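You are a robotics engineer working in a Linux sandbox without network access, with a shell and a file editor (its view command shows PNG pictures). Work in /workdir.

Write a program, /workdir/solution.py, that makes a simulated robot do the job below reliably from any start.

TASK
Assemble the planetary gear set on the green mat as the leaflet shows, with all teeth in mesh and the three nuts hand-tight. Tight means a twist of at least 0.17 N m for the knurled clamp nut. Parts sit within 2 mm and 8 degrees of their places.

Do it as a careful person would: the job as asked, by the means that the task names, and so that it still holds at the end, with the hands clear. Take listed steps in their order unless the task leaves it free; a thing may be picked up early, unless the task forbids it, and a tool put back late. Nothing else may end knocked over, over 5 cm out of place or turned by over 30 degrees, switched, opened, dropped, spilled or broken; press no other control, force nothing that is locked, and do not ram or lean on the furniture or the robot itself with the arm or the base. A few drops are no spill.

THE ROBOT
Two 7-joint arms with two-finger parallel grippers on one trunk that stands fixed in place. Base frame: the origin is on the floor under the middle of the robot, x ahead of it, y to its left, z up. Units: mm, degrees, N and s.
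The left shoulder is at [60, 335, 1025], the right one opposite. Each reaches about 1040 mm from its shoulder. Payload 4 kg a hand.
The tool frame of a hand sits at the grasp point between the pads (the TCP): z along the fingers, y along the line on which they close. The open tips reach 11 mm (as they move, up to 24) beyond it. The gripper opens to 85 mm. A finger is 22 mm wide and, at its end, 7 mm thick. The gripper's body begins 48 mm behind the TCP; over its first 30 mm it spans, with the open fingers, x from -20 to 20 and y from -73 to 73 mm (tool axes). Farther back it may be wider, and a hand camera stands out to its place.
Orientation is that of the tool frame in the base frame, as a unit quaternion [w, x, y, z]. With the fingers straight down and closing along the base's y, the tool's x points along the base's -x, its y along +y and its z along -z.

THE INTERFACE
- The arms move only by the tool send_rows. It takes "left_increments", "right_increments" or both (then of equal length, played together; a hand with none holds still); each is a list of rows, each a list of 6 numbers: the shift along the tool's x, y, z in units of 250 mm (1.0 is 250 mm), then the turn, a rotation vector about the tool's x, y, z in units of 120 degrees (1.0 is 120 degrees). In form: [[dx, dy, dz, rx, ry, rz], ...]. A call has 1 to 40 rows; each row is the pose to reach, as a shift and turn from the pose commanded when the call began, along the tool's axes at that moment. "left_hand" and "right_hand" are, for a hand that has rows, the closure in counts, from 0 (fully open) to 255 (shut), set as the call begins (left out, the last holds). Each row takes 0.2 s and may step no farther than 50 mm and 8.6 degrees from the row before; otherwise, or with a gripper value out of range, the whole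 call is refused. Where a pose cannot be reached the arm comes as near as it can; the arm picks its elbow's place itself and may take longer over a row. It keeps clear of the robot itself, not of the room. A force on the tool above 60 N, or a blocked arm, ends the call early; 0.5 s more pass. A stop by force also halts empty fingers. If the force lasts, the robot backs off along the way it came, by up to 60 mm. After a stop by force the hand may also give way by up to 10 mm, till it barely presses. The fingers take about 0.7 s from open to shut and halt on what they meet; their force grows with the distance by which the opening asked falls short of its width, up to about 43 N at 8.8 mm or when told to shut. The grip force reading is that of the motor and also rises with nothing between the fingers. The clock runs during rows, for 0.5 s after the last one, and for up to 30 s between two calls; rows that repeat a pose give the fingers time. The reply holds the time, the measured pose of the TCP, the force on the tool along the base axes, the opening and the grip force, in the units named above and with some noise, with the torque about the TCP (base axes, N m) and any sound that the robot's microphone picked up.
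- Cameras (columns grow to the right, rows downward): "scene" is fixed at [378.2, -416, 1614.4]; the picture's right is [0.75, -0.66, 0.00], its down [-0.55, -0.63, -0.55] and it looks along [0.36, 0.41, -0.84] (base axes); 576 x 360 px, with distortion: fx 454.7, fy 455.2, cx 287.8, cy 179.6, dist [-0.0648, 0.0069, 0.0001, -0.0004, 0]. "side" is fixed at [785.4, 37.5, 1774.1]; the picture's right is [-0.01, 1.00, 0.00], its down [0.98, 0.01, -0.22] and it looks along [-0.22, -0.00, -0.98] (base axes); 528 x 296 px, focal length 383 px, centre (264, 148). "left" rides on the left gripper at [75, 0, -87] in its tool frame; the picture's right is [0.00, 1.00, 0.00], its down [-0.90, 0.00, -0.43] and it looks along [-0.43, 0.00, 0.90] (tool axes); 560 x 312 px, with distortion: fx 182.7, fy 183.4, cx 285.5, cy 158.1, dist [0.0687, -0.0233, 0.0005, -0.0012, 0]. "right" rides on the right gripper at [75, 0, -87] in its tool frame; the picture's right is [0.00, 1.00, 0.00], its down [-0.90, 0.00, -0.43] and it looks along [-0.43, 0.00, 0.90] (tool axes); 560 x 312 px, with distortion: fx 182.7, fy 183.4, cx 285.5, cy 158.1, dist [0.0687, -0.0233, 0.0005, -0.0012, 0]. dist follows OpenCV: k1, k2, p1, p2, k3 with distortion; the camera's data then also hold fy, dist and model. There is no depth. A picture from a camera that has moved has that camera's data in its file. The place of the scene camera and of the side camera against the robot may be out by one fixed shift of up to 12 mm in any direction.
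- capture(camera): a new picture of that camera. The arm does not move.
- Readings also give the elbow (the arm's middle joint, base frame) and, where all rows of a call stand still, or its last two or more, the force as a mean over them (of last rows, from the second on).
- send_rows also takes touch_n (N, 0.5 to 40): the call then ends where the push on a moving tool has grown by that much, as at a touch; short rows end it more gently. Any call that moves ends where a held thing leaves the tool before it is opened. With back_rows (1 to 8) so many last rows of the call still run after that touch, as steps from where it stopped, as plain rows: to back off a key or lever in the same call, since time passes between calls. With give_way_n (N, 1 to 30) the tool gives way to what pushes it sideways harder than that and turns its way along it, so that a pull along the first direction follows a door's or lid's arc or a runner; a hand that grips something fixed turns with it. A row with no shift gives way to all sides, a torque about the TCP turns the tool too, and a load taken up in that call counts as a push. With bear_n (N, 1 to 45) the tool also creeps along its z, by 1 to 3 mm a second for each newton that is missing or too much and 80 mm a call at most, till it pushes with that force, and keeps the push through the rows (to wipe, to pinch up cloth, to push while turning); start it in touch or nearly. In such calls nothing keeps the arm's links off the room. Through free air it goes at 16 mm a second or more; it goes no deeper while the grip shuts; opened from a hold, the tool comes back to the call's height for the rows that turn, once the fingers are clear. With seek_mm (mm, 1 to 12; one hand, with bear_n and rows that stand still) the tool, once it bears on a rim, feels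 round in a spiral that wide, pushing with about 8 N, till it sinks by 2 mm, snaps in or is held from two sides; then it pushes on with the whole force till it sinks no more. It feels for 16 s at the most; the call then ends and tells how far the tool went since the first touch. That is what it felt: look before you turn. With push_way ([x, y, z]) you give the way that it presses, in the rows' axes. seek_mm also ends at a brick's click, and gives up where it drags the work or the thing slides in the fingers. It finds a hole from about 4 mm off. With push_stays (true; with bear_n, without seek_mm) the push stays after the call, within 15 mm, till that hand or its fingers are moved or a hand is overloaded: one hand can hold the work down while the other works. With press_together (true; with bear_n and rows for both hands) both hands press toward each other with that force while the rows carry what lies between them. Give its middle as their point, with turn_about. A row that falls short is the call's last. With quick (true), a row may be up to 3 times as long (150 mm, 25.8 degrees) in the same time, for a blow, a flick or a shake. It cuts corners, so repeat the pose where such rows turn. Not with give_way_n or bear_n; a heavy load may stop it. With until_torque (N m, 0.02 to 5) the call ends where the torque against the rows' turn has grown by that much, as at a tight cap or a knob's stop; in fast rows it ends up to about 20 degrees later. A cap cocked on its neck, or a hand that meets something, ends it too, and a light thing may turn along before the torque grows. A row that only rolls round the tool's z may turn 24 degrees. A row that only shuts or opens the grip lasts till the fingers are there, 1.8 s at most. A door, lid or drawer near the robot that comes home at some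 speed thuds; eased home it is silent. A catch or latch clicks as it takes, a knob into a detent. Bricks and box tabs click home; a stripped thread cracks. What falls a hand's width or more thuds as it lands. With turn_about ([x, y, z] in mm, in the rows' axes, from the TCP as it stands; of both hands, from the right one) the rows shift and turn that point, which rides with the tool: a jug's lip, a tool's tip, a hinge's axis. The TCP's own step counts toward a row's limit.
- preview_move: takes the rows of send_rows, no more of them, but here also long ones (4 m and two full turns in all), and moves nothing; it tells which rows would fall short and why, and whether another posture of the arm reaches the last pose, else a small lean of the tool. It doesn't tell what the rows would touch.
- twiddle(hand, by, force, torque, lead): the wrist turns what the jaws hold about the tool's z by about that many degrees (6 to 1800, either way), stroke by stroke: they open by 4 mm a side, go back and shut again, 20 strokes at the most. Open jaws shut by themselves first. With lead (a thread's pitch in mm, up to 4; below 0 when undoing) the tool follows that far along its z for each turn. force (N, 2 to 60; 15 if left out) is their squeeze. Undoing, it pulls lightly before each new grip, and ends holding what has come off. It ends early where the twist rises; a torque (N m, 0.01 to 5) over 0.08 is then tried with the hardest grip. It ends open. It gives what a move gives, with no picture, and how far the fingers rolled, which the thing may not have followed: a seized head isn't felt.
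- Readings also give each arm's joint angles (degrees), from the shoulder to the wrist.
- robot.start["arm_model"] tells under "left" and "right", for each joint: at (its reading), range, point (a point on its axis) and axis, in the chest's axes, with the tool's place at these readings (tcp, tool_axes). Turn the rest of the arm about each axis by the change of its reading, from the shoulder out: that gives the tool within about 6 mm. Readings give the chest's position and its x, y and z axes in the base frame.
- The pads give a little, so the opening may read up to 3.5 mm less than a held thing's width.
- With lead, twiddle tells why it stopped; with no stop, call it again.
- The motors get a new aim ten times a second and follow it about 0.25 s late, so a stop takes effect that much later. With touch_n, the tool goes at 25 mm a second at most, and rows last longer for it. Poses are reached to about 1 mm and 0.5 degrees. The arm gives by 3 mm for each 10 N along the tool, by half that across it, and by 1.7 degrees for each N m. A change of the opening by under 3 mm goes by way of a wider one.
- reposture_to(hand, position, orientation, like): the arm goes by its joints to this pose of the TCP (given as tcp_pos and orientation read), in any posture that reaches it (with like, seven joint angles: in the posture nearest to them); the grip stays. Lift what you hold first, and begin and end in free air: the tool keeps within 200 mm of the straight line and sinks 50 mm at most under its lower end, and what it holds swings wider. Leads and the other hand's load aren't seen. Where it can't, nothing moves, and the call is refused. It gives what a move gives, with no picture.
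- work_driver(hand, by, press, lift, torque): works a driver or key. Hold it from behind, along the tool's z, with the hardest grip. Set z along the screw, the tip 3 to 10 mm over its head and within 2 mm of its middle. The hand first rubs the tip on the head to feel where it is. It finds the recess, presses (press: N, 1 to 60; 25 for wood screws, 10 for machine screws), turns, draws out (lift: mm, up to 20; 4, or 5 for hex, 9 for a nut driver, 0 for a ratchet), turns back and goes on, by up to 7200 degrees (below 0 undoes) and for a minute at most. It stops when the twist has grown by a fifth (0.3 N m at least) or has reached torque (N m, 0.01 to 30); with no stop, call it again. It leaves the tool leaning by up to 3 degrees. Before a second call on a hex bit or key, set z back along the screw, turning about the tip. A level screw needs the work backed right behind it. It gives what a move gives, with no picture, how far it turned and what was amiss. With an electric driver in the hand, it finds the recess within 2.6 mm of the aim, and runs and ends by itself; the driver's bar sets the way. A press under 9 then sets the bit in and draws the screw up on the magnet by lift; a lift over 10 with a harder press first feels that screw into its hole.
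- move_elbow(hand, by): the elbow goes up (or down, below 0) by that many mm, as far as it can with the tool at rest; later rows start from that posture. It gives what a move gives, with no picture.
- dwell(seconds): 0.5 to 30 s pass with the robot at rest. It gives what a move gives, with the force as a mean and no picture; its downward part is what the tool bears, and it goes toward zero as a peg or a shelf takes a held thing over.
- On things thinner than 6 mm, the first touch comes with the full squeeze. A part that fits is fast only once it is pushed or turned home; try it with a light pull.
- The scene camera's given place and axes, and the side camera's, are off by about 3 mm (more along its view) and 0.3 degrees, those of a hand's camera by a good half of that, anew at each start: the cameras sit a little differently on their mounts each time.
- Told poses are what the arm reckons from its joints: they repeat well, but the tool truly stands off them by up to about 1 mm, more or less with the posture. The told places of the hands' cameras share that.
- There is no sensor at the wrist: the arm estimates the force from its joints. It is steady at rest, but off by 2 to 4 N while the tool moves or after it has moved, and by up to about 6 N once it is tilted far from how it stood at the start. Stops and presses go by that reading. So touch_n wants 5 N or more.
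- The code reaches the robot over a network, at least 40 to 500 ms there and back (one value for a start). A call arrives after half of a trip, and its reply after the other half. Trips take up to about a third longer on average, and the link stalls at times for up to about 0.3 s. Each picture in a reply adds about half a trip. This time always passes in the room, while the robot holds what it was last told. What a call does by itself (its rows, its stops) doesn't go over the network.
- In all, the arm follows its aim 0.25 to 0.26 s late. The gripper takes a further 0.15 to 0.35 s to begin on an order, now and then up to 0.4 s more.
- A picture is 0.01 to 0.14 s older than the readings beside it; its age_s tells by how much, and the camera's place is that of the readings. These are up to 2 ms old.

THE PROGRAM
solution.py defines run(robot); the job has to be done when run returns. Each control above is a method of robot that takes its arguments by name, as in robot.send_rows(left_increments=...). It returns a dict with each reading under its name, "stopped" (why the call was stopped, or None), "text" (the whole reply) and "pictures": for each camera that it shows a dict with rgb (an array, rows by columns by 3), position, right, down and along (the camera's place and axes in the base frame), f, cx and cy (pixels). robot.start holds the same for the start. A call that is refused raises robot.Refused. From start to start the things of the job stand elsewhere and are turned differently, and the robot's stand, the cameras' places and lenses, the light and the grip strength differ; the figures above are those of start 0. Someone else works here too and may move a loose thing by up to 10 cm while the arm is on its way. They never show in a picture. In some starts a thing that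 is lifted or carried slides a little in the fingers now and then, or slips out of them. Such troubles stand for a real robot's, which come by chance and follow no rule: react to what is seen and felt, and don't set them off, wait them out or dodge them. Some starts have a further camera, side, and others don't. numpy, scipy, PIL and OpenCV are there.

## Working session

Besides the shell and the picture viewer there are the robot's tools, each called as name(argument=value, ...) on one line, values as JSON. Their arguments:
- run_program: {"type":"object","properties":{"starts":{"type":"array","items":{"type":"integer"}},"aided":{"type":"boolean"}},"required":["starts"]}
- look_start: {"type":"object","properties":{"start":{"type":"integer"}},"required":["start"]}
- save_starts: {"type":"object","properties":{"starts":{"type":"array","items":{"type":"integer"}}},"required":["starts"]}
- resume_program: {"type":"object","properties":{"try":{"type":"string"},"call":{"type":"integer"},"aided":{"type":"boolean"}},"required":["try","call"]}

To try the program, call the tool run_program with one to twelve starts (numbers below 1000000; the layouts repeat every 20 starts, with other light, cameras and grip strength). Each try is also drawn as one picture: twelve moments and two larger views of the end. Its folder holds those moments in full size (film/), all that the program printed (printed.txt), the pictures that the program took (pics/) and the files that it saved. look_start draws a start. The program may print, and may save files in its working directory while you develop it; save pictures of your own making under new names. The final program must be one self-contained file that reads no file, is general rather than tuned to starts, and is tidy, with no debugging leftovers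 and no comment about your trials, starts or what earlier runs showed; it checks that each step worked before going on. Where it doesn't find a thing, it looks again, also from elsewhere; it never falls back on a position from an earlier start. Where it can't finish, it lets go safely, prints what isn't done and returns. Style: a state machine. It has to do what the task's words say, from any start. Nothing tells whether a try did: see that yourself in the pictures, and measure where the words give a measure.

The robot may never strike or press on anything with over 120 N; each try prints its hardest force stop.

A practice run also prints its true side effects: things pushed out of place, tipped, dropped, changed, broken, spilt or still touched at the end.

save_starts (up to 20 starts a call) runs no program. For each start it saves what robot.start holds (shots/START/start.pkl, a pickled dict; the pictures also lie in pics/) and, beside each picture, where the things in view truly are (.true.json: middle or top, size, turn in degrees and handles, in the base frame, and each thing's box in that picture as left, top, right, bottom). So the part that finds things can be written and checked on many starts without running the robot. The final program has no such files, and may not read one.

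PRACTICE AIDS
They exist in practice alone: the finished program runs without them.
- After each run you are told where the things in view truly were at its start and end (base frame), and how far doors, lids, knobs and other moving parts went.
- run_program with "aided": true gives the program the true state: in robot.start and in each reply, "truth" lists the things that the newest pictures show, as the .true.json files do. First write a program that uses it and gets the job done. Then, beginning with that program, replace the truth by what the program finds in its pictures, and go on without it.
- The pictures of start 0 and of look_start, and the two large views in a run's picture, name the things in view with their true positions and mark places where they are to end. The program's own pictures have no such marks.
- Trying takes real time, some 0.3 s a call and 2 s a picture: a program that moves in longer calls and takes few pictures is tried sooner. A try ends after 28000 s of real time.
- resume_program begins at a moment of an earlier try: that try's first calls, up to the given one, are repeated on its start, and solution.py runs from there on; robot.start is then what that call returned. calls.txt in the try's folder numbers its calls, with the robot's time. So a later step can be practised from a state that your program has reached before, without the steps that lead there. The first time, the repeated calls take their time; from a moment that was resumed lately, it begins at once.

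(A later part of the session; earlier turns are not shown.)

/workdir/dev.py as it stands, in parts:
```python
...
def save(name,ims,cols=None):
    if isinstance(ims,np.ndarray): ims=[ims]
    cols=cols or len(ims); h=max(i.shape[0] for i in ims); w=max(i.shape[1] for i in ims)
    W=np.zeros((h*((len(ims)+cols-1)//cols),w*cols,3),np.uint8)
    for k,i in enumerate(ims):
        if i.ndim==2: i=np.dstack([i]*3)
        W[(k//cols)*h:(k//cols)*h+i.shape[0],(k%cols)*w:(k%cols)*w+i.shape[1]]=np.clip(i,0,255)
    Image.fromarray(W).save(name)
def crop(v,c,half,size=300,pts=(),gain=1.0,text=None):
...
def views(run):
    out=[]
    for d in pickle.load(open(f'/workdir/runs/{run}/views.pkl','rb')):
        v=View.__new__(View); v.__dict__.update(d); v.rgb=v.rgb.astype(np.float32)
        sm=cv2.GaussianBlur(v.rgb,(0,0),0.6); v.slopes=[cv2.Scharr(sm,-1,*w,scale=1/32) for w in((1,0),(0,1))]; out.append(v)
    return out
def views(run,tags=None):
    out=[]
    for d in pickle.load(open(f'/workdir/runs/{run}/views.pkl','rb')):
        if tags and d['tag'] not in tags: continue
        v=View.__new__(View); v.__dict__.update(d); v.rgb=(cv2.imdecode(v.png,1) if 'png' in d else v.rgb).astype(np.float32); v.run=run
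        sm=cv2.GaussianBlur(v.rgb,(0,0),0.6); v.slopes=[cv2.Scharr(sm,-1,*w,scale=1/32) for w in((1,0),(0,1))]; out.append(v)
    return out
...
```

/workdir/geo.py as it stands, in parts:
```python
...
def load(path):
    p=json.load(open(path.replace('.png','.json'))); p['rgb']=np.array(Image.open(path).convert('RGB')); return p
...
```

```bash
cd /workdir && cat src/e_job.py
```

```text
# ---------------------------------------------------------------- the job

STEPS = ([(RING, None)] + [(kind, a) for kind in (PIN, BUSH, PLANET) for a in PIN_ANGLES]
         + [(SUN, None), (PLATE, None)] + [(NUT, a) for a in POST_ANGLES] + [(BEARING, None)])
TILT = 22.0                  # at this tilt of the fingers the hand's camera looks almost straight down
HEADINGS = np.array([0, 15, -15, 30, -30, 45, -45, 60, -60, 75, -75, 90, -90])
BENCH = np.array([680.0, 0.0, 750.0])       # where the search for the work begins
PATIENCE = 5                 # troubles in one step before the job is given up

# The tries at a fit: how far and which way the part is shifted, and by how many notches it is turned.
SHIFTS = ([(0, 0)] + [(1.5, a) for a in (180, 0, 240, 60, 120, 300)]
          + [(3.0, a) for a in (180, 0, 225, 45, 135, 315, 90, 270)])
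NOTCHES = (0, 1, -1, 2, -2, 3)
NOTCH = {PLANET: 4.0, SUN: 5.0, PLATE: 0.7}


class Job:
    """The state machine. Each state is a method that returns the next state."""

    def __init__(self, robot):
        self.robot = robot
        self.left, self.right = Arm(robot, "left"), Arm(robot, "right")
        self.arm = None
        self.done, self.troubles, self.tries = 0, 0, 0
        self.retry = self.survey        # the state that follows a recovery
        self.pose = None                # of the part in work, where it was last seen
        self.foot, self.spin = None, 0  # of the held part: in the tool frame, and against the heading
        self.taken_at = self.fitted_at = None       # the hand's attitudes
        self.ring_gap = 0.0             # the direction of a gap between the ring's teeth
        self.turned = 0.0               # how far the nut in work is screwed on

    def run(self):
        state = self.get_ready
        while state:
            try:
                state = state()
            except (Trouble, self.robot.Refused) as trouble:
                print(f"{self.kind.name}: {trouble}")
                self.troubles += 1
                if state == self.give_up:
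                    return
                state = self.recover if self.troubles <= PATIENCE else self.give_up

    # ---- what follows from the step in hand

    @property
    def kind(self):
        return STEPS[min(self.done, len(STEPS) - 1)][0]

    @property
    def floor(self):
        return self.arm.housing[2]

    @property
    def loose(self):
        return self.left.loose + self.right.loose

    def seat(self, step=None):
        """Where the foot of a step's part comes to rest."""
        kind, angle = STEPS[self.done if step is None else step]
        housing = self.arm.housing
        radius = 0 if angle is None else POST_RADIUS if kind is NUT else PIN_RADIUS
        return housing[:3] + heading(housing[3] + (angle or 0), radius) + kind.seat * UP

    def built(self):
        """What stands on the housing, as cylinders."""
        housing = self.arm.housing
        posts = [housing[:3] + heading(housing[3] + a, POST_RADIUS) for a in POST_ANGLES]
        found = [(*post[:2], post[2] + top, radius) for post in posts
                 for top, radius in ((PLATE.seat, 7), (STUD_TOP, 4))]
        for step, (kind, _) in enumerate(STEPS[:self.done]):
            if kind in (PIN, PLANET, SUN, NUT):
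                found.append((*(self.seat(step) + kind.height * UP), kind.width / 2))
        return found

    def held_at(self):
        return self.arm.tcp + self.arm.axes @ self.foot

    def hold(self, attitude):
        """The foot of the part in the tool frame, as it is to be gripped."""
        kind = self.kind
        if kind is RING:
            return np.array([0, RING_WALL, tip_length(kind.width) + kind.tips])
        crossing = np.array([-4.0 if kind is PLATE else -7.0, 0, tip_length(kind.width)])
        return crossing - axes_of(attitude).T @ UP * kind.tips

    # ---- ways of moving

    def travel(self, place, attitude, grip=None):
        """Over everything on the mat, and sideways only in front of the leaflet."""
        arm = self.arm
        level = max(top for _, _, top, _ in self.built()) + 18
        level += 30 if self.foot is None else self.kind.radius / 4 - (axes_of(attitude) @ self.foot)[2]
        level, front = max(level, self.floor + 75), arm.housing[0] + 70
        way = [[*arm.aim[:2], max(arm.aim[2], level)]]
        if abs(arm.aim[1] - place[1]) > 25:
            way += [[front, p[1], max(p[2], level)] for p in (arm.aim, place) if p[0] > front]
        arm.go(*way, [*place[:2], max(place[2], level)], place, attitude=attitude, grip=grip)

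    def park(self):
        arm = self.arm
        place = np.array([480.0, 400.0 * arm.sign, 960.0])
        if arm.housing is None:
            arm.go([*arm.aim[:2], max(arm.aim[2], place[2])], place, attitude=(0, 0, 0), grip=0)
        else:
            self.travel(place, (0, 0, 0), grip=0)

    def use(self, arm):
        if self.arm not in (None, arm):
            self.park()
        self.arm = arm

    def settle(self, goal, tool_point):
        """Brings a point of the tool to a goal near by, by the arm's readings."""
        arm = self.arm
        for _ in range(3):
            error = goal - arm.tcp - arm.axes @ tool_point
            if span(error) < 0.35 and abs(error[2]) < 0.8:
                break
            arm.go(arm.aim + error * (1.0 if np.linalg.norm(error) > 2 else 0.7), step=8)

    def best_attitude(self, foot, headings, tilts, hold, opening=0, obstacles=()):
        """Of the attitudes that reach, the first one that leaves the fingers room."""
        choices = []
        for rank, turn in enumerate(headings):
            for tilt in tilts:
                attitude = np.array([turn, tilt, 0.0])
                place = foot - axes_of(attitude) @ hold(attitude)
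                if all(self.arm.reaches(place + up * UP, attitude) for up in (0, 60)):
                    room = min(clearance(place, attitude, opening, obstacles), 4.0)
                    choices.append((rank + (tilt - tilts[0]) / 2 - 10 * room, len(choices), attitude))
        if not choices:
            raise Trouble("out of reach")
        return min(choices)[2]

    def upright(self, point, tool_point):
        """The attitude with the least tilt at which a point of the tool reaches a place."""
        return self.best_attitude(point, [bearing_of(point - self.arm.shoulder)], np.arange(0, 20, 0.5),
                                  lambda attitude: tool_point)

    def try_fit(self, goal, attitude, tries):
        """Lowers the held part gently toward goal. Each further try begins a little to one side and,
        with a gear, a little turned. Returns the height that the foot came down to."""
        arm, kind = self.arm, self.kind
        start = np.array([*goal[:2], self.held_at()[2]])
        if tries:
            shift, way = SHIFTS[tries]
            guided = kind is SUN or self.floor < start[2] < self.floor + kind.entry - 11
            start += heading(attitude[0] + way, shift * (0.4 if guided else 1)) + 3 * UP
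            arm.go([*arm.aim[:2], arm.tcp[2] + 3], step=3)
            arm.adopt()
            attitude = attitude + [NOTCH.get(kind, 0) * NOTCHES[tries % len(NOTCHES)], 0, 0]
            arm.go(start - axes_of(attitude) @ self.foot, attitude=attitude, step=3)
        self.settle(start, self.foot)
        arm.move(arm.aim - (self.held_at()[2] - goal[2] + 4) * UP, step=1.5, touch_n=11)
        self.check_grip()
        return self.held_at()[2]

    def check_grip(self):
        if abs(self.arm.opening - self.kind.width) > 2.8:
            raise Trouble(f"the fingers are {self.arm.opening} mm apart")

    def let_go(self, room=7):
        arm, self.foot = self.arm, None
        arm.move([*arm.aim[:2], arm.tcp[2]], grip=counts(self.kind.width + room), rest=5)
        arm.go(arm.aim + 30 * UP, step=8)

    def scan(self):
        """Lists the parts on the working arm's half of the mat; after a trouble, from other places."""
        arm, views = self.arm, []
        middle = arm.housing[:3] + [10, 40 + 200 * arm.sign, -FLOOR_HEIGHT]
        attitude, shift = (0, 25, 0), heading(140 * self.troubles, 25 * (self.troubles > 0))
        for ahead, aside in ((-50, -85), (-185, -85), (-185, 105), (-60, 105), (45, 105), (45, -85)):
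            eye = middle + shift + [ahead, aside * arm.sign, 230]
            self.travel(eye - axes_of(attitude) @ CAMERA_AT, attitude, grip=0)
            views.append(arm.look())
        arm.loose = take_stock(views, middle, (250, 220), arm.housing[:3])

    def overview(self):
        """The rough pose of the housing."""
        arm, attitude = self.arm, (0, 25, 0)
        for aside in (0, -200, 200):
            middle = BENCH + [0, aside, 0]
            arm.go(middle + 320 * UP - axes_of(attitude) @ CAMERA_AT, attitude=attitude, grip=0)
            view = arm.look()
            score, place = find_housing(view, middle, (200, 250), 50)
            if score > 0.3:
                place = find_housing(view, place, 15, 10)[1]
                return np.r_[place, find_yaw(view, HOUSING.outline, place, 360)]
        raise Trouble("the housing is not in sight")

    # ---- states

    def get_ready(self):
        for self.arm in (self.left, self.right):
            self.park()
        return self.survey

    def survey(self):
        """Each arm measures the housing and its own camera from four views, and scans its half."""
        self.use(self.right)
        guess = self.overview()
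        for arm in (self.right, self.left):
            self.use(arm)
            views, attitude = [], np.array([0, TILT, 0])
            for away, aside, roll in ((150, 50, 0), (80, 0, -100), (80, 0, 100), (70, 0, 0)):
                arm.go(guess[:3] - (away + 8 * self.troubles) * axes_of(attitude)[:, 2] + [0, aside * arm.sign, 0],
                       attitude=attitude + [0, 0, roll], grip=0)
                views.append(arm.look())
            mount, guess, quality = calibrate(views, guess)
            if quality < 0.35:
                raise Trouble("the housing does not show clearly")
            arm.mount, arm.housing = mount, guess
            self.scan()
        self.troubles = 0
        return self.choose

    def search(self):
        """Scans anew: this half of the mat, and the other one if the part does not show here."""
        for arm in (self.arm, self.left if self.arm is self.right else self.right):
            self.use(arm)
            self.scan()
            if any(kind is self.kind and score > 0.45 for kind, _, score in arm.loose):
                break
        return self.choose

    def choose(self):
        self.retry = self.search
        found = [(score, foot) for kind, foot, score in self.loose if kind is self.kind]
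        if not found:
            raise Trouble("none is in sight")
        foot = max(found, key=lambda part: part[0])[1]
        on_left = foot[1] > self.left.housing[1] + 40
        self.use(self.left if on_left or self.kind in (RING, NUT) else self.right)
        self.pose = np.r_[foot[:2], self.floor - FLOOR_HEIGHT + RACK_FLOOR * (self.kind is PIN), 0]
        return self.approach

    def approach(self):
        """Hovers over the part, with the fingers clear of its neighbours, and measures it there."""
        arm, kind = self.arm, self.kind
        others = [(*foot[:2], foot[2] + other.height + 4, other.radius)
                  for other, foot, score in self.loose if score > 0.3 and span(foot - self.pose[:3]) > 15]
        others.append((*arm.housing[:2], self.floor + RING.height, 67))
        for _ in range(2):
            first = {RING: 30, PLATE: wrap(self.pose[3] - arm.housing[3], 120) / 2}.get(kind, 0)
            attitude = self.best_attitude(self.pose[:3], first + HEADINGS,
                                          [0] if kind is RING else np.arange(TILT, 46, 3),
                                          self.hold, kind.width + 18, others)
            place = self.pose[:3] - axes_of(attitude) @ self.hold(attitude)
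            self.travel(place + (kind.height - kind.tips + 10) * UP, attitude, counts(kind.width + 22))
            self.pose, before = measure(arm.look(), kind, self.pose[:3], 8), self.pose
            if self.pose is None:
                raise Trouble("it is no longer where it was seen")
            if kind is not PLATE or abs(wrap(self.pose[3] - before[3], 120)) < 20:
                break
        return self.grasp

    def grasp(self):
        arm, kind, foot = self.arm, self.kind, self.pose[:3]
        hold, over = self.hold(arm.attitude), (kind.height - kind.tips + 4) * UP
        self.settle(foot + over, hold)
        if not arm.move(arm.aim - over, step=4, touch_n=12, grip=counts(kind.width + 16)):
            raise Trouble("the fingers met something")
        self.settle(foot, hold)
        arm.set_fingers(SHUT)
        self.check_grip()
        self.foot = arm.axes.T @ (foot - arm.tcp)
        self.foot[1] = hold[1]
        self.spin, self.taken_at = self.pose[3] - arm.attitude[0], arm.attitude.copy()
        arm.go(arm.aim + 25 * UP, step=8)
        return self.carry

    def carry(self):
        """Brings the part over its place, turned so that its teeth or holes will fit."""
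        arm, kind, seat = self.arm, self.kind, self.seat()
        angle, yaw = STEPS[self.done][1] or 0, arm.housing[3]
        if kind is RING:
            headings = [yaw + 30]
        elif kind is NUT:
            headings = [bearing_of(seat - arm.shoulder) + 50]
        elif kind in NOTCH:
            period = 360 / (kind.teeth or 3)
            wanted = yaw + {PLANET: angle + 2.8 * self.ring_gap, SUN: -3.5 * self.ring_gap, PLATE: 0}[kind]
            headings = sorted(wrap(wanted - self.spin, period) + period * np.arange(-3, 4), key=abs)
            headings = [turn for turn in headings if abs(turn) < 80]
        else:
            headings = HEADINGS[:9]
        self.fitted_at = self.best_attitude(seat, headings, [arm.attitude[1]], lambda attitude: self.foot,
                                            kind.width + 7, [] if kind is NUT else self.built())
        hover = np.array([*seat[:2], self.floor + kind.entry + 7])
        self.travel(hover + 6 * UP - axes_of(self.fitted_at) @ self.foot, self.fitted_at)
        self.check_grip()
        self.settle(hover, self.foot)
        self.tries = 0
        return self.insert

    def insert(self):
        kind, goal = self.kind, self.seat()
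        if self.tries == len(SHIFTS):
            raise Trouble("it does not go in")
        goal[2] = self.floor + {NUT: NUT.seat + THREAD_TURNS * THREAD_PITCH, BEARING: BOSS_TOP,
                                RING: RIM_TOP}.get(kind, kind.seat)
        height = self.try_fit(goal, self.fitted_at, self.tries)
        self.tries += 1
        if height > self.floor + kind.past:
            return self.insert
        return self.catch_thread if kind is NUT else self.release

    def catch_thread(self):
        """Gives the nut its first turn, and pulls lightly to feel that the thread has taken."""
        arm, self.turned = self.arm, 100.0
        foot, attitude = arm.aim + arm.aim_axes @ self.foot, arm.attitude.copy()
        foot[2] = self.held_at()[2] - 1
        turns = [attitude - [turn, 0, 0] for turn in np.linspace(0, self.turned, 15)[1:]]
        arm.send([(foot - axes_of(turned) @ self.foot, turned) for turned in turns])
        before = self.held_at()[2]
        arm.go(arm.aim + 5 * UP, step=1)
        if self.held_at()[2] > before + 2.5:
            return self.insert
        arm.go(arm.aim - 4 * UP, step=1)
        return self.release

    def release(self):
        self.retry = {RING: self.press, BEARING: self.press, NUT: self.tighten}.get(self.kind, self.inspect)
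        for arm in (self.left, self.right):
            arm.loose = [part for part in arm.loose if span(part[1] - self.pose[:3]) > 15]
        self.let_go(12 if self.kind is NUT else 7)
        return self.retry

    def tighten(self):
        """Runs the nut down, centring the hand anew after each turn or so, and then snugs it."""
        arm, stops, wide = self.arm, 0, counts(NUT.width + 12)
        hold, low = np.array([0, 0, tip_length(NUT.width) - 5]), self.seat() + (NUT.tips + 5) * UP
        attitude = self.upright(low - 50 * UP, hold)
        arm.go(low + 28 * UP - axes_of(attitude) @ hold, attitude=attitude + [0, 2, 0], grip=wide)
        for _ in range(14):
            goal = low + max(THREAD_TURNS - self.turned / 360, 0) * THREAD_PITCH * UP
            arm.go(goal - axes_of(attitude) @ hold, attitude=attitude, grip=wide, step=8)
            self.settle(goal, hold)
            if stops:
                arm.set_fingers(SHUT)
                self.check_grip()
                tight = not arm.move(attitude=attitude + [0, 0, 45], until_torque=0.3, rest=0)
                arm.set_fingers(wide)
                if tight or stops > 1:
                    arm.go(arm.aim + 25 * UP, attitude=attitude + [0, 2, 0], step=8)
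                    return self.inspect
            reply = self.robot.twiddle(hand=arm.side, by=440, force=15, torque=0.25, lead=THREAD_PITCH)
            arm.read(reply)
            arm.adopt()
            self.turned += abs(reply["fingers rolled"])
            stops += bool(arm.stopped) and self.turned > 360 * (THREAD_TURNS - 0.5)
        raise Trouble("the nut does not come tight")

    def push(self, point, opening):
        """The fingertips feel whether a part's top is down at that point, and rub it in if not."""
        arm, tips = self.arm, np.array([0, 0, tip_length(opening)])
        attitude = self.upright(point, tips)
        self.travel(point + 22 * UP - axes_of(attitude) @ tips, attitude, counts(opening))
        self.settle(point + 15 * UP, tips)
        arm.move(arm.aim - 21 * UP, step=1.5, touch_n=12)
        down = (arm.tcp + arm.axes @ tips - point)[2] < 1.2 + 0.15 * attitude[1]
        if not down:
            arm.send([(arm.aim - 4 * UP + heading(turn, 1.2 * (turn < 360)), attitude) for turn in range(0, 420, 30)])
        arm.go(arm.aim + 30 * UP, step=8)
        arm.adopt()
        return down

    def press(self):
        """Pushes the ring or the bearing home, since the fingers can't follow it into its pocket."""
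        self.use(self.left)
        top, yaw = self.seat() + self.kind.height * UP, self.arm.housing[3]
        spots = [(top + heading(yaw + a, 58.5), 0) for a in PIN_ANGLES] if self.kind is RING else [(top, 20)]
        for _ in range(4):
            if all([self.push(*where) for where in spots]):
                return self.inspect
        raise Trouble("it does not go home")

    def inspect(self):
        """The part has to show in its place from two sides. The ring's teeth are read on the way."""
        arm, kind, seat, seen = self.arm, self.kind, self.seat(), 0
        for ahead, aside, tilt in ((-30, 0, TILT), (-90, 0, 35), (-50, 50, 30), (-50, -50, 30), (10, 0, TILT)):
            attitude = (0, tilt, 0)
            arm.go([*arm.aim[:2], self.floor + 100], arm.housing[:3] + [ahead, aside, 100], attitude=attitude, grip=0)
            view = arm.look()
            if tilt == TILT and kind in (RING, BUSH, PLANET):
                pose = fit(view, RING.outline, np.r_[arm.housing[:3], 0], (2, 2, 0, 0))[0]
                tooth = tooth_phase(view, RING, pose)[0] - arm.housing[3]
                self.ring_gap = wrap(tooth + 180 / RING.teeth, 360 / RING.teeth)
            seen += any(score > 0.35 for score, _ in spot([view], kind, seat, 2.5, 0.5, placed=True))
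            if seen == 2:
                self.done, self.troubles = self.done + 1, 0
                return self.choose if self.done < len(STEPS) else self.finish
        self.retry = self.give_up
        raise Trouble("it does not show in its place")

    def recover(self):
        """Frees the hand, and puts back what it still holds."""
        arm, kind = self.arm, self.kind
        arm.rest()
        arm.adopt()
        if self.foot is None or abs(arm.opening - kind.width) > 2.8:
            self.foot = None
            arm.set_fingers(counts(max(kind.width + 7, arm.opening)))
            arm.go(arm.aim + 30 * UP, step=8)
        else:
            arm.go(arm.aim + 30 * UP, step=4)
            arm.adopt()
            self.travel(self.pose[:3] + 20 * UP - axes_of(self.taken_at) @ self.foot, self.taken_at)
            any(self.try_fit(self.pose[:3], self.taken_at, tries) < self.pose[2] + 6 or kind is not PIN
                for tries in range(len(SHIFTS)))
            self.let_go()
        arm.adopt()
        return self.retry

    def give_up(self):
        print("Not done:", ", ".join(kind.name for kind, _ in STEPS[self.done:]))
        if self.foot is not None:
            self.arm.move(self.arm.aim - 120 * UP, step=4, touch_n=10)
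            self.let_go()
        self.park()

    def finish(self):
        self.park()
        print("The gear set is assembled.")
```

```bash
cd /workdir && cat aid.py dev.py t13.py; ls; ls runs | tail -30
```

```text
import pickle, sys
np.set_printoptions(precision=1,suppress=True,linewidth=200)
class Spy:
    def __init__(s,r): s.r=r; s.start=r.start; s.n=0; s.truth=r.start.get('truth'); s.Refused=r.Refused; s.last={}
    def __getattr__(s,k):
        def f(**a):
            x=getattr(s.r,k)(**a); s.n+=1; s.truth=x.get('truth') or s.truth; s.k=k
            if k!='capture': s.last=x
            for l in x['text'].split('\n'):
                if 'heard' in l or (l.startswith('stopped') and 'as much as was asked' not in l): print(s.n,'   >>',l[:200])
            return x
        return f
NAMES={RING:'toothed ring gear',PIN:'planet pin',BUSH:'bronze planet bush',PLANET:'planet gear',SUN:'sun gear shaft',PLATE:'carrier top plate',NUT:'knurled clamp nut',BEARING:'sun shaft bearing'}
VIEWS=[];JOB=[]
def stack():
    f=sys._getframe(2);o=[]
    while f and f.f_code.co_name!='run':
        if f.f_code.co_name not in('send','move','go','<genexpr>','<listcomp>'): o.append(f.f_code.co_name)
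        f=f.f_back
    return o[::-1]
_look=Arm.look
def look(A):
    v=_look(A);j=JOB[0];d={k:x for k,x in v.__dict__.items() if k in('focal','centre','dist','opening','tool','tcp','eye','axes')}
    d.update(png=cv2.imencode('.png',v.rgb.astype(np.uint8))[1],tag=stack()[-1],kind=j.kind.name,done=j.done,truth=j.robot.truth,side=A.side,H=A.housing,mount=A.mount,foot=j.foot,n=j.robot.n,pose=j.pose,spin=j.spin,attitude=A.attitude)
    VIEWS.append(d);return v
Arm.look=look
_read=Arm.read
def read(A,r):
    _read(A,r)
    if not JOB or A.housing is None: return
    s=JOB[0];st=stack()
    if s.done>=len(STEPS) or 'scan' in st: return
    ts=[t for t in s.robot.truth or [] if t['name']==NAMES[s.kind]]
    near=s.held_at() if s.foot is not None else s.seat() if st[0] in('inspect','press','tighten','release') else A.tcp
    t=min(ts,key=lambda t:np.linalg.norm(np.array(t['centre'])-s.kind.height/2*UP-near)) if ts else None;o=''
    if t:
        f=np.array(t['centre'])-s.kind.height/2*UP
        o='true %s tilt %s yaw %s'%(f-s.seat(),t['tilt'],t['yaw'])
        if s.foot is not None: o+=' t-e %s'%(f-s.held_at())
    print(s.robot.n,'t%.0f'%r['time_s'],s.done,A.side[0],'/'.join(st),('held %s'%(s.held_at()-s.seat())) if s.foot is not None else 'tcp %s'%(A.tcp-s.seat()),'F',A.force,'Tz %.2f'%A.torque[2],'w',A.opening,'att',A.attitude[:2].round(),o,'STOP' if A.stopped else '',r.get('fingers rolled',''))
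Arm.read=read
_stock=take_stock
def take_stock(*a):
    p=_stock(*a);T=JOB[0].robot.truth or []
    print('STOCK',[(k.name,int(f[0]),int(f[1]),round(s,2),'' if not T or any(t['name']==NAMES[k] and span(np.array(t['centre'])-f)<6 for t in T) else 'FALSE') for k,f,s in p]);return p
_spot=spot
def spot(*a,**k):
    r=_spot(*a,**k)
    if len(a)>4 and a[4]==0.5: print('   spot',a[1].name,k,[(round(s,2),f-a[2]) for s,f in r[:1]])
    return r
_cal=calibrate
def calibrate(*a):
    r=_cal(*a);print('CAL',np.round(r[0],2).tolist(),r[1],round(r[2],2));return r
def run(robot):
    j=Job(Spy(robot));JOB.append(j)
    try: j.run()
    finally: pickle.dump(VIEWS,open('views.pkl','wb'));print('END',j.done,'\n'*600)
import glob,pickle,json
from PIL import Image
for f in sorted(glob.glob('/workdir/src/[a-c]_*.py')): exec(compile(open(f).read(),f,'exec'))
np.set_printoptions(precision=2,suppress=True,linewidth=170)
def save(name,ims,cols=None):
    if isinstance(ims,np.ndarray): ims=[ims]
    cols=cols or len(ims); h=max(i.shape[0] for i in ims); w=max(i.shape[1] for i in ims)
    W=np.zeros((h*((len(ims)+cols-1)//cols),w*cols,3),np.uint8)
    for k,i in enumerate(ims):
        if i.ndim==2: i=np.dstack([i]*3)
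        W[(k//cols)*h:(k//cols)*h+i.shape[0],(k%cols)*w:(k%cols)*w+i.shape[1]]=np.clip(i,0,255)
    Image.fromarray(W).save(name)
def crop(v,c,half,size=300,pts=(),gain=1.0,text=None):
    u=v.project(np.array(c,float)) if len(c)==3 else np.array(c,float); sc=size/2/half; o=u-half
    im=cv2.warpAffine(v.rgb,np.array([[1/sc,0,o[0]],[0,1/sc,o[1]]]),(size,size),flags=cv2.INTER_CUBIC|cv2.WARP_INVERSE_MAP)
    im=np.clip(im*gain,0,255).astype(np.uint8)
    for X,col in zip(pts,[(255,0,0),(0,255,255),(255,255,0),(255,0,255)]*5):
        X=np.asarray(X); X=X[:,0] if X.ndim==3 else X
        for a,b in (v.project(X)-o)*sc: cv2.circle(im,(int(round(a)),int(round(b))),1,col,-1)
    if text: cv2.putText(im,text,(3,14),0,.45,(255,255,255),1)
    return im
def flat(v,c,half,res=.15):
    g=np.arange(-half,half,res);Y,X=np.meshgrid(g+c[1],g+c[0]);return v.colours(np.stack([X,Y,np.full_like(X,c[2])],-1))
def loadpic(path):
    p=json.load(open(path.replace('.png','.json'))); p['rgb']=np.array(Image.open(path).convert('RGB')); return p
DATA=['runs/007_start0/data.pkl']+sorted(glob.glob('runs/008*/data.pkl'))
def dataset(f,side,mount=np.zeros(6)):
    T,D=pickle.load(open(f,'rb')); P=[p for p in D if p['side']==side]
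    b=np.mean([p['tcp']-View(p,np.zeros(6),0,0).tcp for p in P],0)
    V=[View(p,mount,b,p['w']) for p in P]
    for v,p in zip(V,P):
        v.tag=p['tag'];v.t=p['t'];v.truth=p.get('truth') or [dict(t,centre=[578,216,737]) if 'ring g' in t['name'] and p['tag']!='survey' and p['tag']!='cal' else t for t in T]
    return V
def views(run):
    out=[]
    for d in pickle.load(open(f'/workdir/runs/{run}/views.pkl','rb')):
        v=View.__new__(View); v.__dict__.update(d); v.rgb=v.rgb.astype(np.float32)
        sm=cv2.GaussianBlur(v.rgb,(0,0),0.6); v.slopes=[cv2.Scharr(sm,-1,*w,scale=1/32) for w in((1,0),(0,1))]; out.append(v)
    return out
def views(run,tags=None):
    out=[]
    for d in pickle.load(open(f'/workdir/runs/{run}/views.pkl','rb')):
        if tags and d['tag'] not in tags: continue
        v=View.__new__(View); v.__dict__.update(d); v.rgb=(cv2.imdecode(v.png,1) if 'png' in d else v.rgb).astype(np.float32); v.run=run
        sm=cv2.GaussianBlur(v.rgb,(0,0),0.6); v.slopes=[cv2.Scharr(sm,-1,*w,scale=1/32) for w in((1,0),(0,1))]; out.append(v)
    return out
NAMES={RING:'toothed ring gear',PIN:'planet pin',BUSH:'bronze planet bush',PLANET:'planet gear',SUN:'sun gear shaft',PLATE:'carrier top plate',NUT:'knurled clamp nut',BEARING:'sun shaft bearing'}
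KIND={k.name:k for k in NAMES}
def surveys():
    cal=pickle.load(open('cal3.pkl','rb'));S=[]
    for f in DATA:
        V=[v for side in('left','right') for v in dataset(f,side,cal[f,side][0]) if v.tag=='survey']
        S.append((f,V,pickle.load(open(f,'rb'))[0]))
    for r in sorted(glob.glob('runs/02[0-9]_*/views.pkl')+glob.glob('runs/018_*/views.pkl')):
        V=views(r.split('/')[1],['scan'])
        if V: S.append((r,V,V[-1].truth))
    return S
def trues(T,k):
    o=[]
    for t in T:
        if t['name']==NAMES[k]:
            c=np.array(t['centre'],float)
            o.append(c)
    return o
def note(*a): NOTES.append(a)
NOTES=[]
import dev,sys
from dev import *
dev.SL,dev.PW=float(sys.argv[1]),float(sys.argv[2])
import collections
T=collections.defaultdict(list);F=collections.defaultdict(list)
for r in sorted(glob.glob('runs/021_*')):
    V=views(r.split('/')[1],['scan'])
    for i in range(0,min(len(V),18),6):
        W=V[i:i+6];sg=1 if W[0].side=='left' else -1;H=W[0].H[:3];mid=H+[10,25+195*sg,-34]
        tr={(t['name'],tuple(t['centre'])) for v in W for t in v.truth if t['tilt']<10 and span(np.array(t['centre'])-H)>80 and abs(t['centre'][1]-mid[1])<200}
        P=take_stock(W,mid,(250,220),H)
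        for k in NAMES:
            ts=[np.array(c) for n,c in tr if n==NAMES[k]]
            T[k.name]+=[round(100*max([s for kk,f,s in P if kk is k and span(f-t)<4],default=0)) for t in ts]
            F[k.name]+=[(round(100*s),int(f[0]),int(f[1])) for kk,f,s in P if kk is k and all(span(f-t)>4 for t in ts)]
for k in T: print(k,sorted(T[k])[:9],sorted(F[k])[::-1][:5])
__pycache__
aid.py
build.sh
cal.pkl
cal2.pkl
cal3.pkl
dev.py
fit0.py
geo.py
kin.py
mont.py
mot.py
o1
o2
pics
runs
shots
solution.py
src
start0
t1.py
t10.py
t11.py
t12.py
t13.py
t2.py
t3.py
t4.py
t5.py
t6.py
t7.py
t8.py
t9.py
v
x1.py
x2.py
xlib.py
004_start0
005_start0
005_start8
006_start0
007_start0
008_start13
008_start2
008_start31
008_start8
008_start9
009_start2
010_start2
011_start2
012_start2
013_start2
014_start2
015_start2
016_start2
017_start2
018_start2
018_start5
019_start5
019_start6
019_start7
020_start5
020_start7
021_start1
021_start10
021_start11
021_start4
```

View /workdir/start0/pics/000_scene.png

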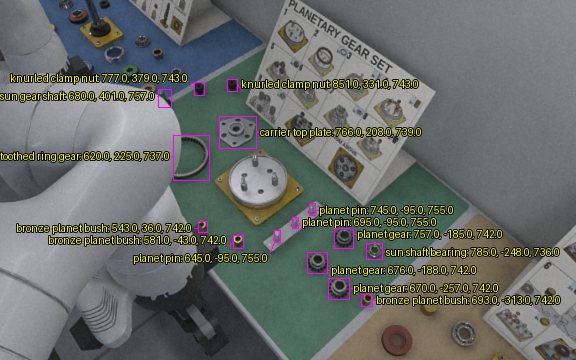

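```bash
cd /workdir && nproc && free -g && ls shots && python3 -c "
import json
for t in json.load(open('shots/0/pics/'+sorted(__import__('os').listdir('shots/0/pics'))[2])) if 0 else []: print(t)
" ; ls shots/0 shots/0/pics; cat t11.py
```

```text
2
               total        used        free      shared  buff/cache   available
Mem:               3           0           3           0           0           3
Swap:              0           0           0
0
1
10
11
12
13
14
15
16
17
18
19
2
3
4
5
6
7
8
9
shots/0:
pics
start.pkl

shots/0/pics:
000_left.json
000_left.png
000_left.true.json
000_right.json
000_right.png
000_right.true.json
000_scene.json
000_scene.png
000_scene.true.json
000_side.json
000_side.png
000_side.true.json
from dev import *
ims=[]
for r in sorted(glob.glob('runs/021_*')):
    for v in views(r.split('/')[1],['approach']):
        if v.kind=='planet pin':
            t=min([t for t in v.truth if t['name']==NAMES[PIN]],key=lambda t:span(np.array(t['centre'])-v.tcp));c=np.r_[t['centre'][:2],734.]
            p=measure(v,PIN,v.pose[:3],8)
            ims.append(crop(v,c+[0,0,30],32,260,[posed(PIN.outline,p)] if p is not None else [],text=r[-2:]+str(None if p is None else (p[:2]-c[:2]).round(1))))
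save('v/a.png',ims,5)
```

```bash
cd /workdir && python3 t11.py && python3 - <<'E'
from dev import *
ims=[]
for r in sorted(glob.glob('runs/021_*')):
    V=views(r.split('/')[1],['scan'])
    for v in V[:6]:
        ims.append(crop(v,[695,-95,760],60,260,text=r[-2:]+str(v.eye.round())))
save('v/b.png',ims,6)
E
```

```text
(no output)
```

View /workdir/v/a.png

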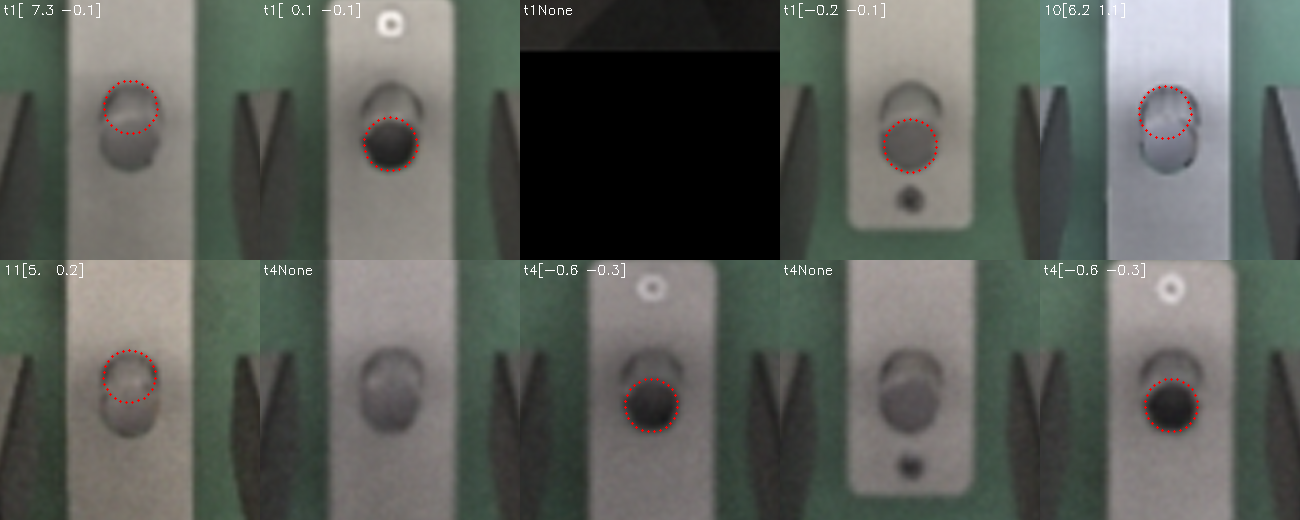

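View /workdir/v/b.png

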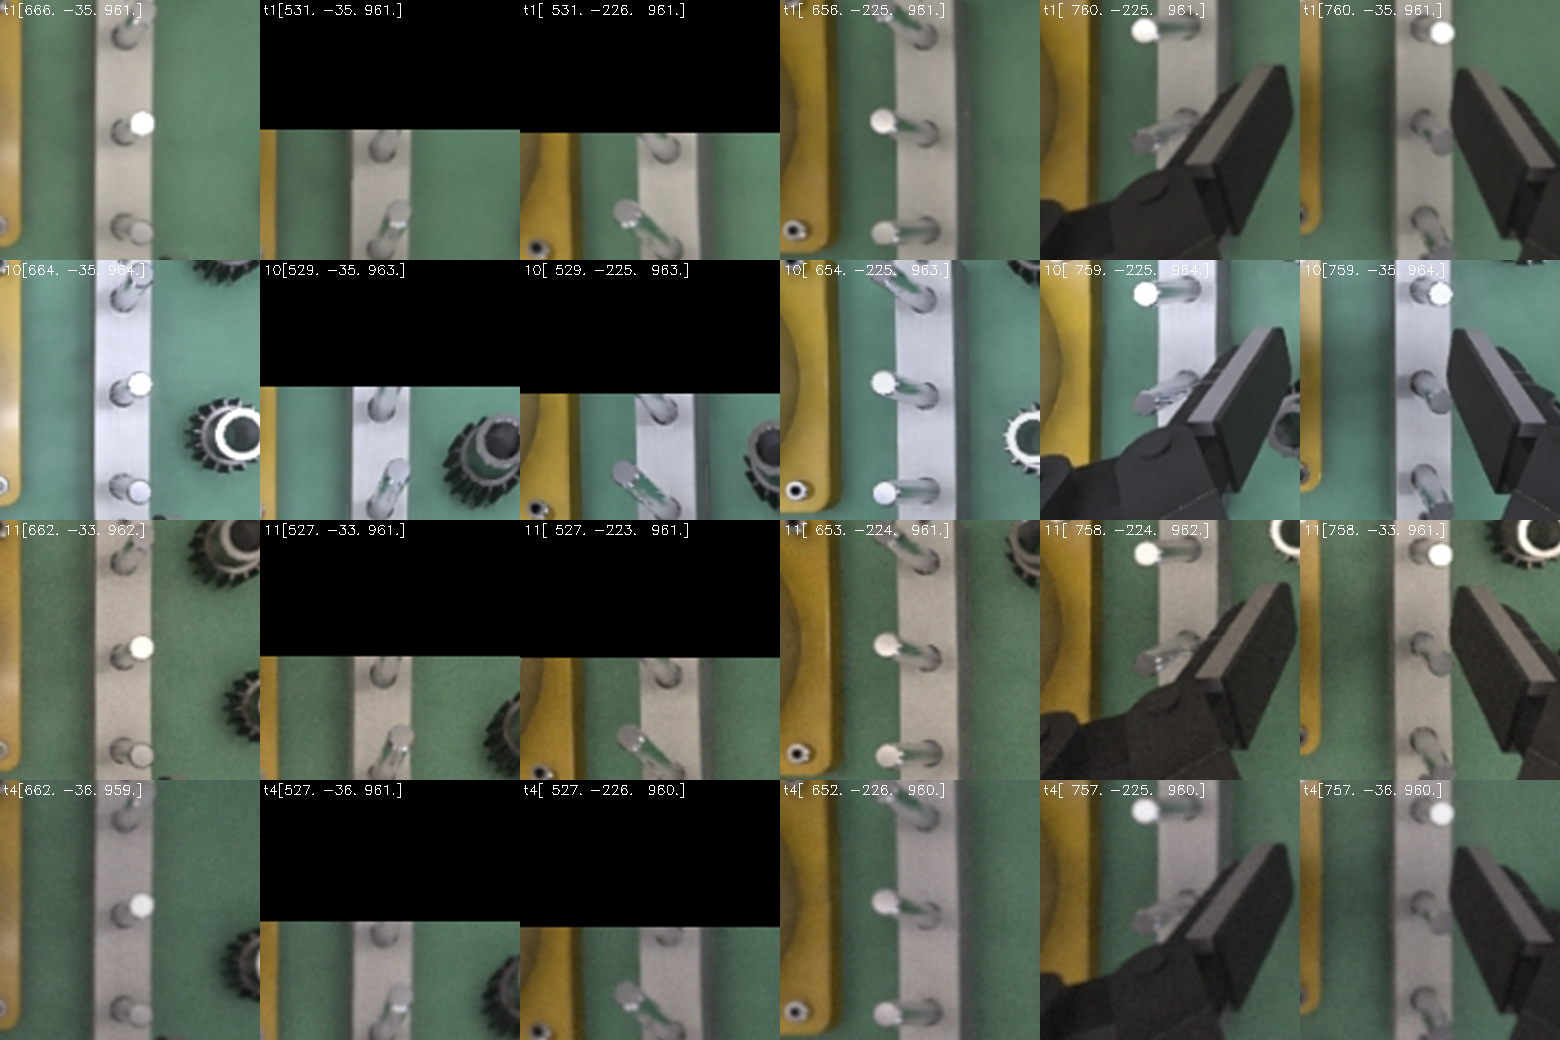

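```bash
cd /workdir && grep -h -B3 -A4 ">>.*\(left\|leav\|slip\|thud\)" runs/021_start4/printed.txt | cut -c1-210 | head -60; grep -c "" runs/*/printed.txt | tail -22; grep -l "slip\|no longer\|left the" runs/*/printed.txt
```

```text
115 t237 2 r grasp/settle tcp [  53.5 -164.4   51.7] F [-1.6 -0.4 -1.2] Tz 0.03 w 34.4 att [ 0. 22.] true [  57.1 -164.3  -19.9] tilt 0 yaw 85.0  
116 t239 2 r grasp tcp [  53.8 -164.7   32.7] F [-2.2  0.2 -0.8] Tz -0.03 w 28.5 att [ 0. 22.] true [  57.1 -164.3  -19.9] tilt 0 yaw 85.0  
117 t241 2 r grasp/set_fingers tcp [  53.8 -164.7   32.6] F [-2.3  0.  -1. ] Tz -0.02 w 12.0 att [ 0. 22.] true [  57.1 -164.3  -19.9] tilt 1 yaw 85.0  
118    >> stopped in row 5 (right hand): the held thing left the tool; the commanded pose is now the measured one
118 t243 2 r grasp held [  56.3 -164.9    5.3] F [-0.6  0.8 -0.3] Tz -0.18 w 0.0 att [ 0. 22.] true [  57.1 -164.3  -19.9] tilt 0 yaw 79.0 t-e [  0.9   0.6 -25.2] STOP 
planet pin: the right hand did not get to its place (stopped in row 5 (right hand): the held thing left the tool; the commanded pose is now the measured one)
119 t244 2 r recover/rest held [  56.4 -164.9    5.4] F [-0.4  0.7 -0.1] Tz -0.14 w 0.0 att [ 0. 22.] true [  57.1 -164.3  -19.9] tilt 0 yaw 79.0 t-e [  0.8   0.6 -25.3]  
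120 t246 2 r recover/set_fingers tcp [  53.7 -164.9   58. ] F [-0.7  0.8 -0.2] Tz -0.11 w 18.9 att [ 0. 22.] true [  57.1 -164.3  -19.9] tilt 0 yaw 79.0  
--
362 t827 12 l tighten/settle tcp [ 0.2  0.3 38.3] F [-3.3 -0.7  0.8] Tz 0.10 w 36.8 att [-21.   0.] true [-0.3  0.1 -0.4] tilt 0 yaw -2.0  
363 t828 12 l tighten/settle tcp [ 0.4  0.2 39.9] F [-3.1 -0.4  0.5] Tz 0.03 w 36.8 att [-21.   0.] true [-0.3  0.1 -0.4] tilt 0 yaw -2.0  
364 t830 12 l tighten/set_fingers tcp [ 0.3  0.  39.8] F [-3.9 -1.8  0.5] Tz 0.08 w 24.3 att [-21.   0.] true [-0.3  0.1 -0.4] tilt 0 yaw -2.0  
365    >> stopped in row 5 (left hand): the torque grew by the amount asked; the commanded pose is now the measured one
365 t832 12 l tighten tcp [ 0.   0.1 39.7] F [-1.1 -0.9  2.2] Tz 0.23 w 24.0 att [-21.   0.] true [-0.3  0.1 -0.4] tilt 0 yaw -2.0 STOP 
366 t834 12 l tighten/set_fingers tcp [ 0.   0.1 39.8] F [-1.3 -0.7  2.5] Tz 0.27 w 36.5 att [-21.  -0.] true [-0.3  0.1 -0.4] tilt 0 yaw -2.0  
367 t836 12 l tighten tcp [ 0.2  0.1 65. ] F [-0.9  0.1 -1.2] Tz 0.43 w 36.5 att [-21.  -0.] true [-0.3  0.1 -0.4] tilt 0 yaw -2.0  
368 t838 12 l inspect tcp [-49.7 -34.3  68.9] F [-2.  -1.1  0.5] Tz 0.09 w 85.1 att [-21.   2.] true [-0.3  0.1 -0.4] tilt 0 yaw -2.0  
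--
407 t1067 13 l tighten tcp [ 0.1 -0.2 39.8] F [-2.7  0.8  0.6] Tz 0.04 w 37.6 att [-26.   0.] true [-0.3 -0.2 -0.4] tilt 0 yaw 24.0 STOP 312.0
408 t1070 13 l tighten tcp [ 0.2  0.3 39.5] F [-1.7 -2.2  0.6] Tz 0.19 w 36.8 att [-26.   0.] true [-0.3 -0.2 -0.4] tilt 0 yaw 24.0  
409 t1072 13 l tighten/set_fingers tcp [ 0.3  0.4 39.6] F [-2.1 -1.9  1.8] Tz 0.26 w 24.3 att [-26.   0.] true [-0.3 -0.2 -0.4] tilt 0 yaw 24.0  
410    >> stopped in row 5 (left hand): the torque grew by the amount asked; the commanded pose is now the measured one
410 t1074 13 l tighten tcp [ 0.2  0.6 39.6] F [-2.5 -1.3  1.9] Tz 0.12 w 24.0 att [-26.   0.] true [-0.3 -0.2 -0.4] tilt 0 yaw 23.0 STOP 
411 t1076 13 l tighten/set_fingers tcp [ 0.1  0.6 39.5] F [-1.9 -1.4  0.4] Tz 0.16 w 36.5 att [-26.   0.] true [-0.3 -0.2 -0.4] tilt 0 yaw 23.0  
412 t1078 13 l tighten tcp [ 0.4  0.7 65. ] F [-3.  -1.8  1.2] Tz 0.02 w 36.5 att [-26.   0.] true [-0.3 -0.2 -0.4] tilt 0 yaw 23.0  
413 t1080 13 l inspect tcp [10.2 -0.5 69.3] F [-3.7 -1.7 -0.3] Tz 0.22 w 85.1 att [-26.   2.] true [-0.3 -0.2 -0.4] tilt 0 yaw 23.0  
--
422 t1091 14 l grasp tcp [-64.4 341.9 -24.7] F [-2.7 -1.5  0.5] Tz 0.33 w 40.3 att [ 0. 22.] true [-61.3 341.4 -65.4] tilt 0 yaw 5.0  
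423 t1093 14 l grasp/set_fingers tcp [-64.4 341.8 -24.5] F [-3.  -1.6  0.7] Tz 0.32 w 24.8 att [ 0. 22.] true [-61.3 341.4 -65.4] tilt 0 yaw 5.0  
424 t1095 14 l grasp held [-61.5 341.6 -40.4] F [-1.6 -2.1 -2.2] Tz 0.11 w 24.8 att [ 0. 22.] true [-61.3 341.4 -40.4] tilt 0 yaw 5.0 t-e [ 0.2 -0.1  0. ]  
425    >> heard: thud
425    >> stopped in row 10 (left hand): the held thing left the tool; the commanded pose is now the measured one
425 t1097 14 l carry/travel held [-33.4 171.5  47.4] F [-1.5 -4.7  0.6] Tz 0.38 w 0.0 att [ 0. 22.] true [-0.3 69.4 -0.4] tilt 0 yaw -2.0 t-e [  33.2 -102.1  -47.8] STOP 
clamp nut: the left hand did not get to its place (stopped in row 10 (left hand): the held thing left the tool; the commanded pose is now the measured one)
426 t1098 14 l recover/rest held [-33.  177.   47.6] F [-2.4 -2.8 -1.5] Tz 0.33 w 0.0 att [10. 22.] true [-0.3 69.4 -0.4] tilt 0 yaw -2.0 t-e [  32.7 -107.6  -48. ]  
427 t1101 14 l recover/set_fingers tcp [-35.5 176.7  88.1] F [-2.2 -3.3 -1.3] Tz 0.34 w 32.0 att [11. 22.] true [-0.3 69.4 -0.4] tilt 0 yaw -2.0  
runs/008_start8/printed.txt:0
runs/008_start9/printed.txt:0
runs/009_start2/printed.txt:10
runs/010_start2/printed.txt:7
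runs/011_start2/printed.txt:61
runs/012_start2/printed.txt:53
runs/013_start2/printed.txt:10
runs/014_start2/printed.txt:9
runs/015_start2/printed.txt:15
runs/016_start2/printed.txt:20
runs/017_start2/printed.txt:30
runs/018_start2/printed.txt:608
runs/018_start5/printed.txt:606
runs/019_start5/printed.txt:15
runs/019_start6/printed.txt:15
runs/019_start7/printed.txt:5
runs/020_start5/printed.txt:661
runs/020_start7/printed.txt:683
runs/021_start1/printed.txt:1239
runs/021_start10/printed.txt:713
runs/021_start11/printed.txt:756
runs/021_start4/printed.txt:1025
runs/019_start5/printed.txt
runs/019_start6/printed.txt
runs/020_start5/printed.txt
runs/021_start4/printed.txt
```

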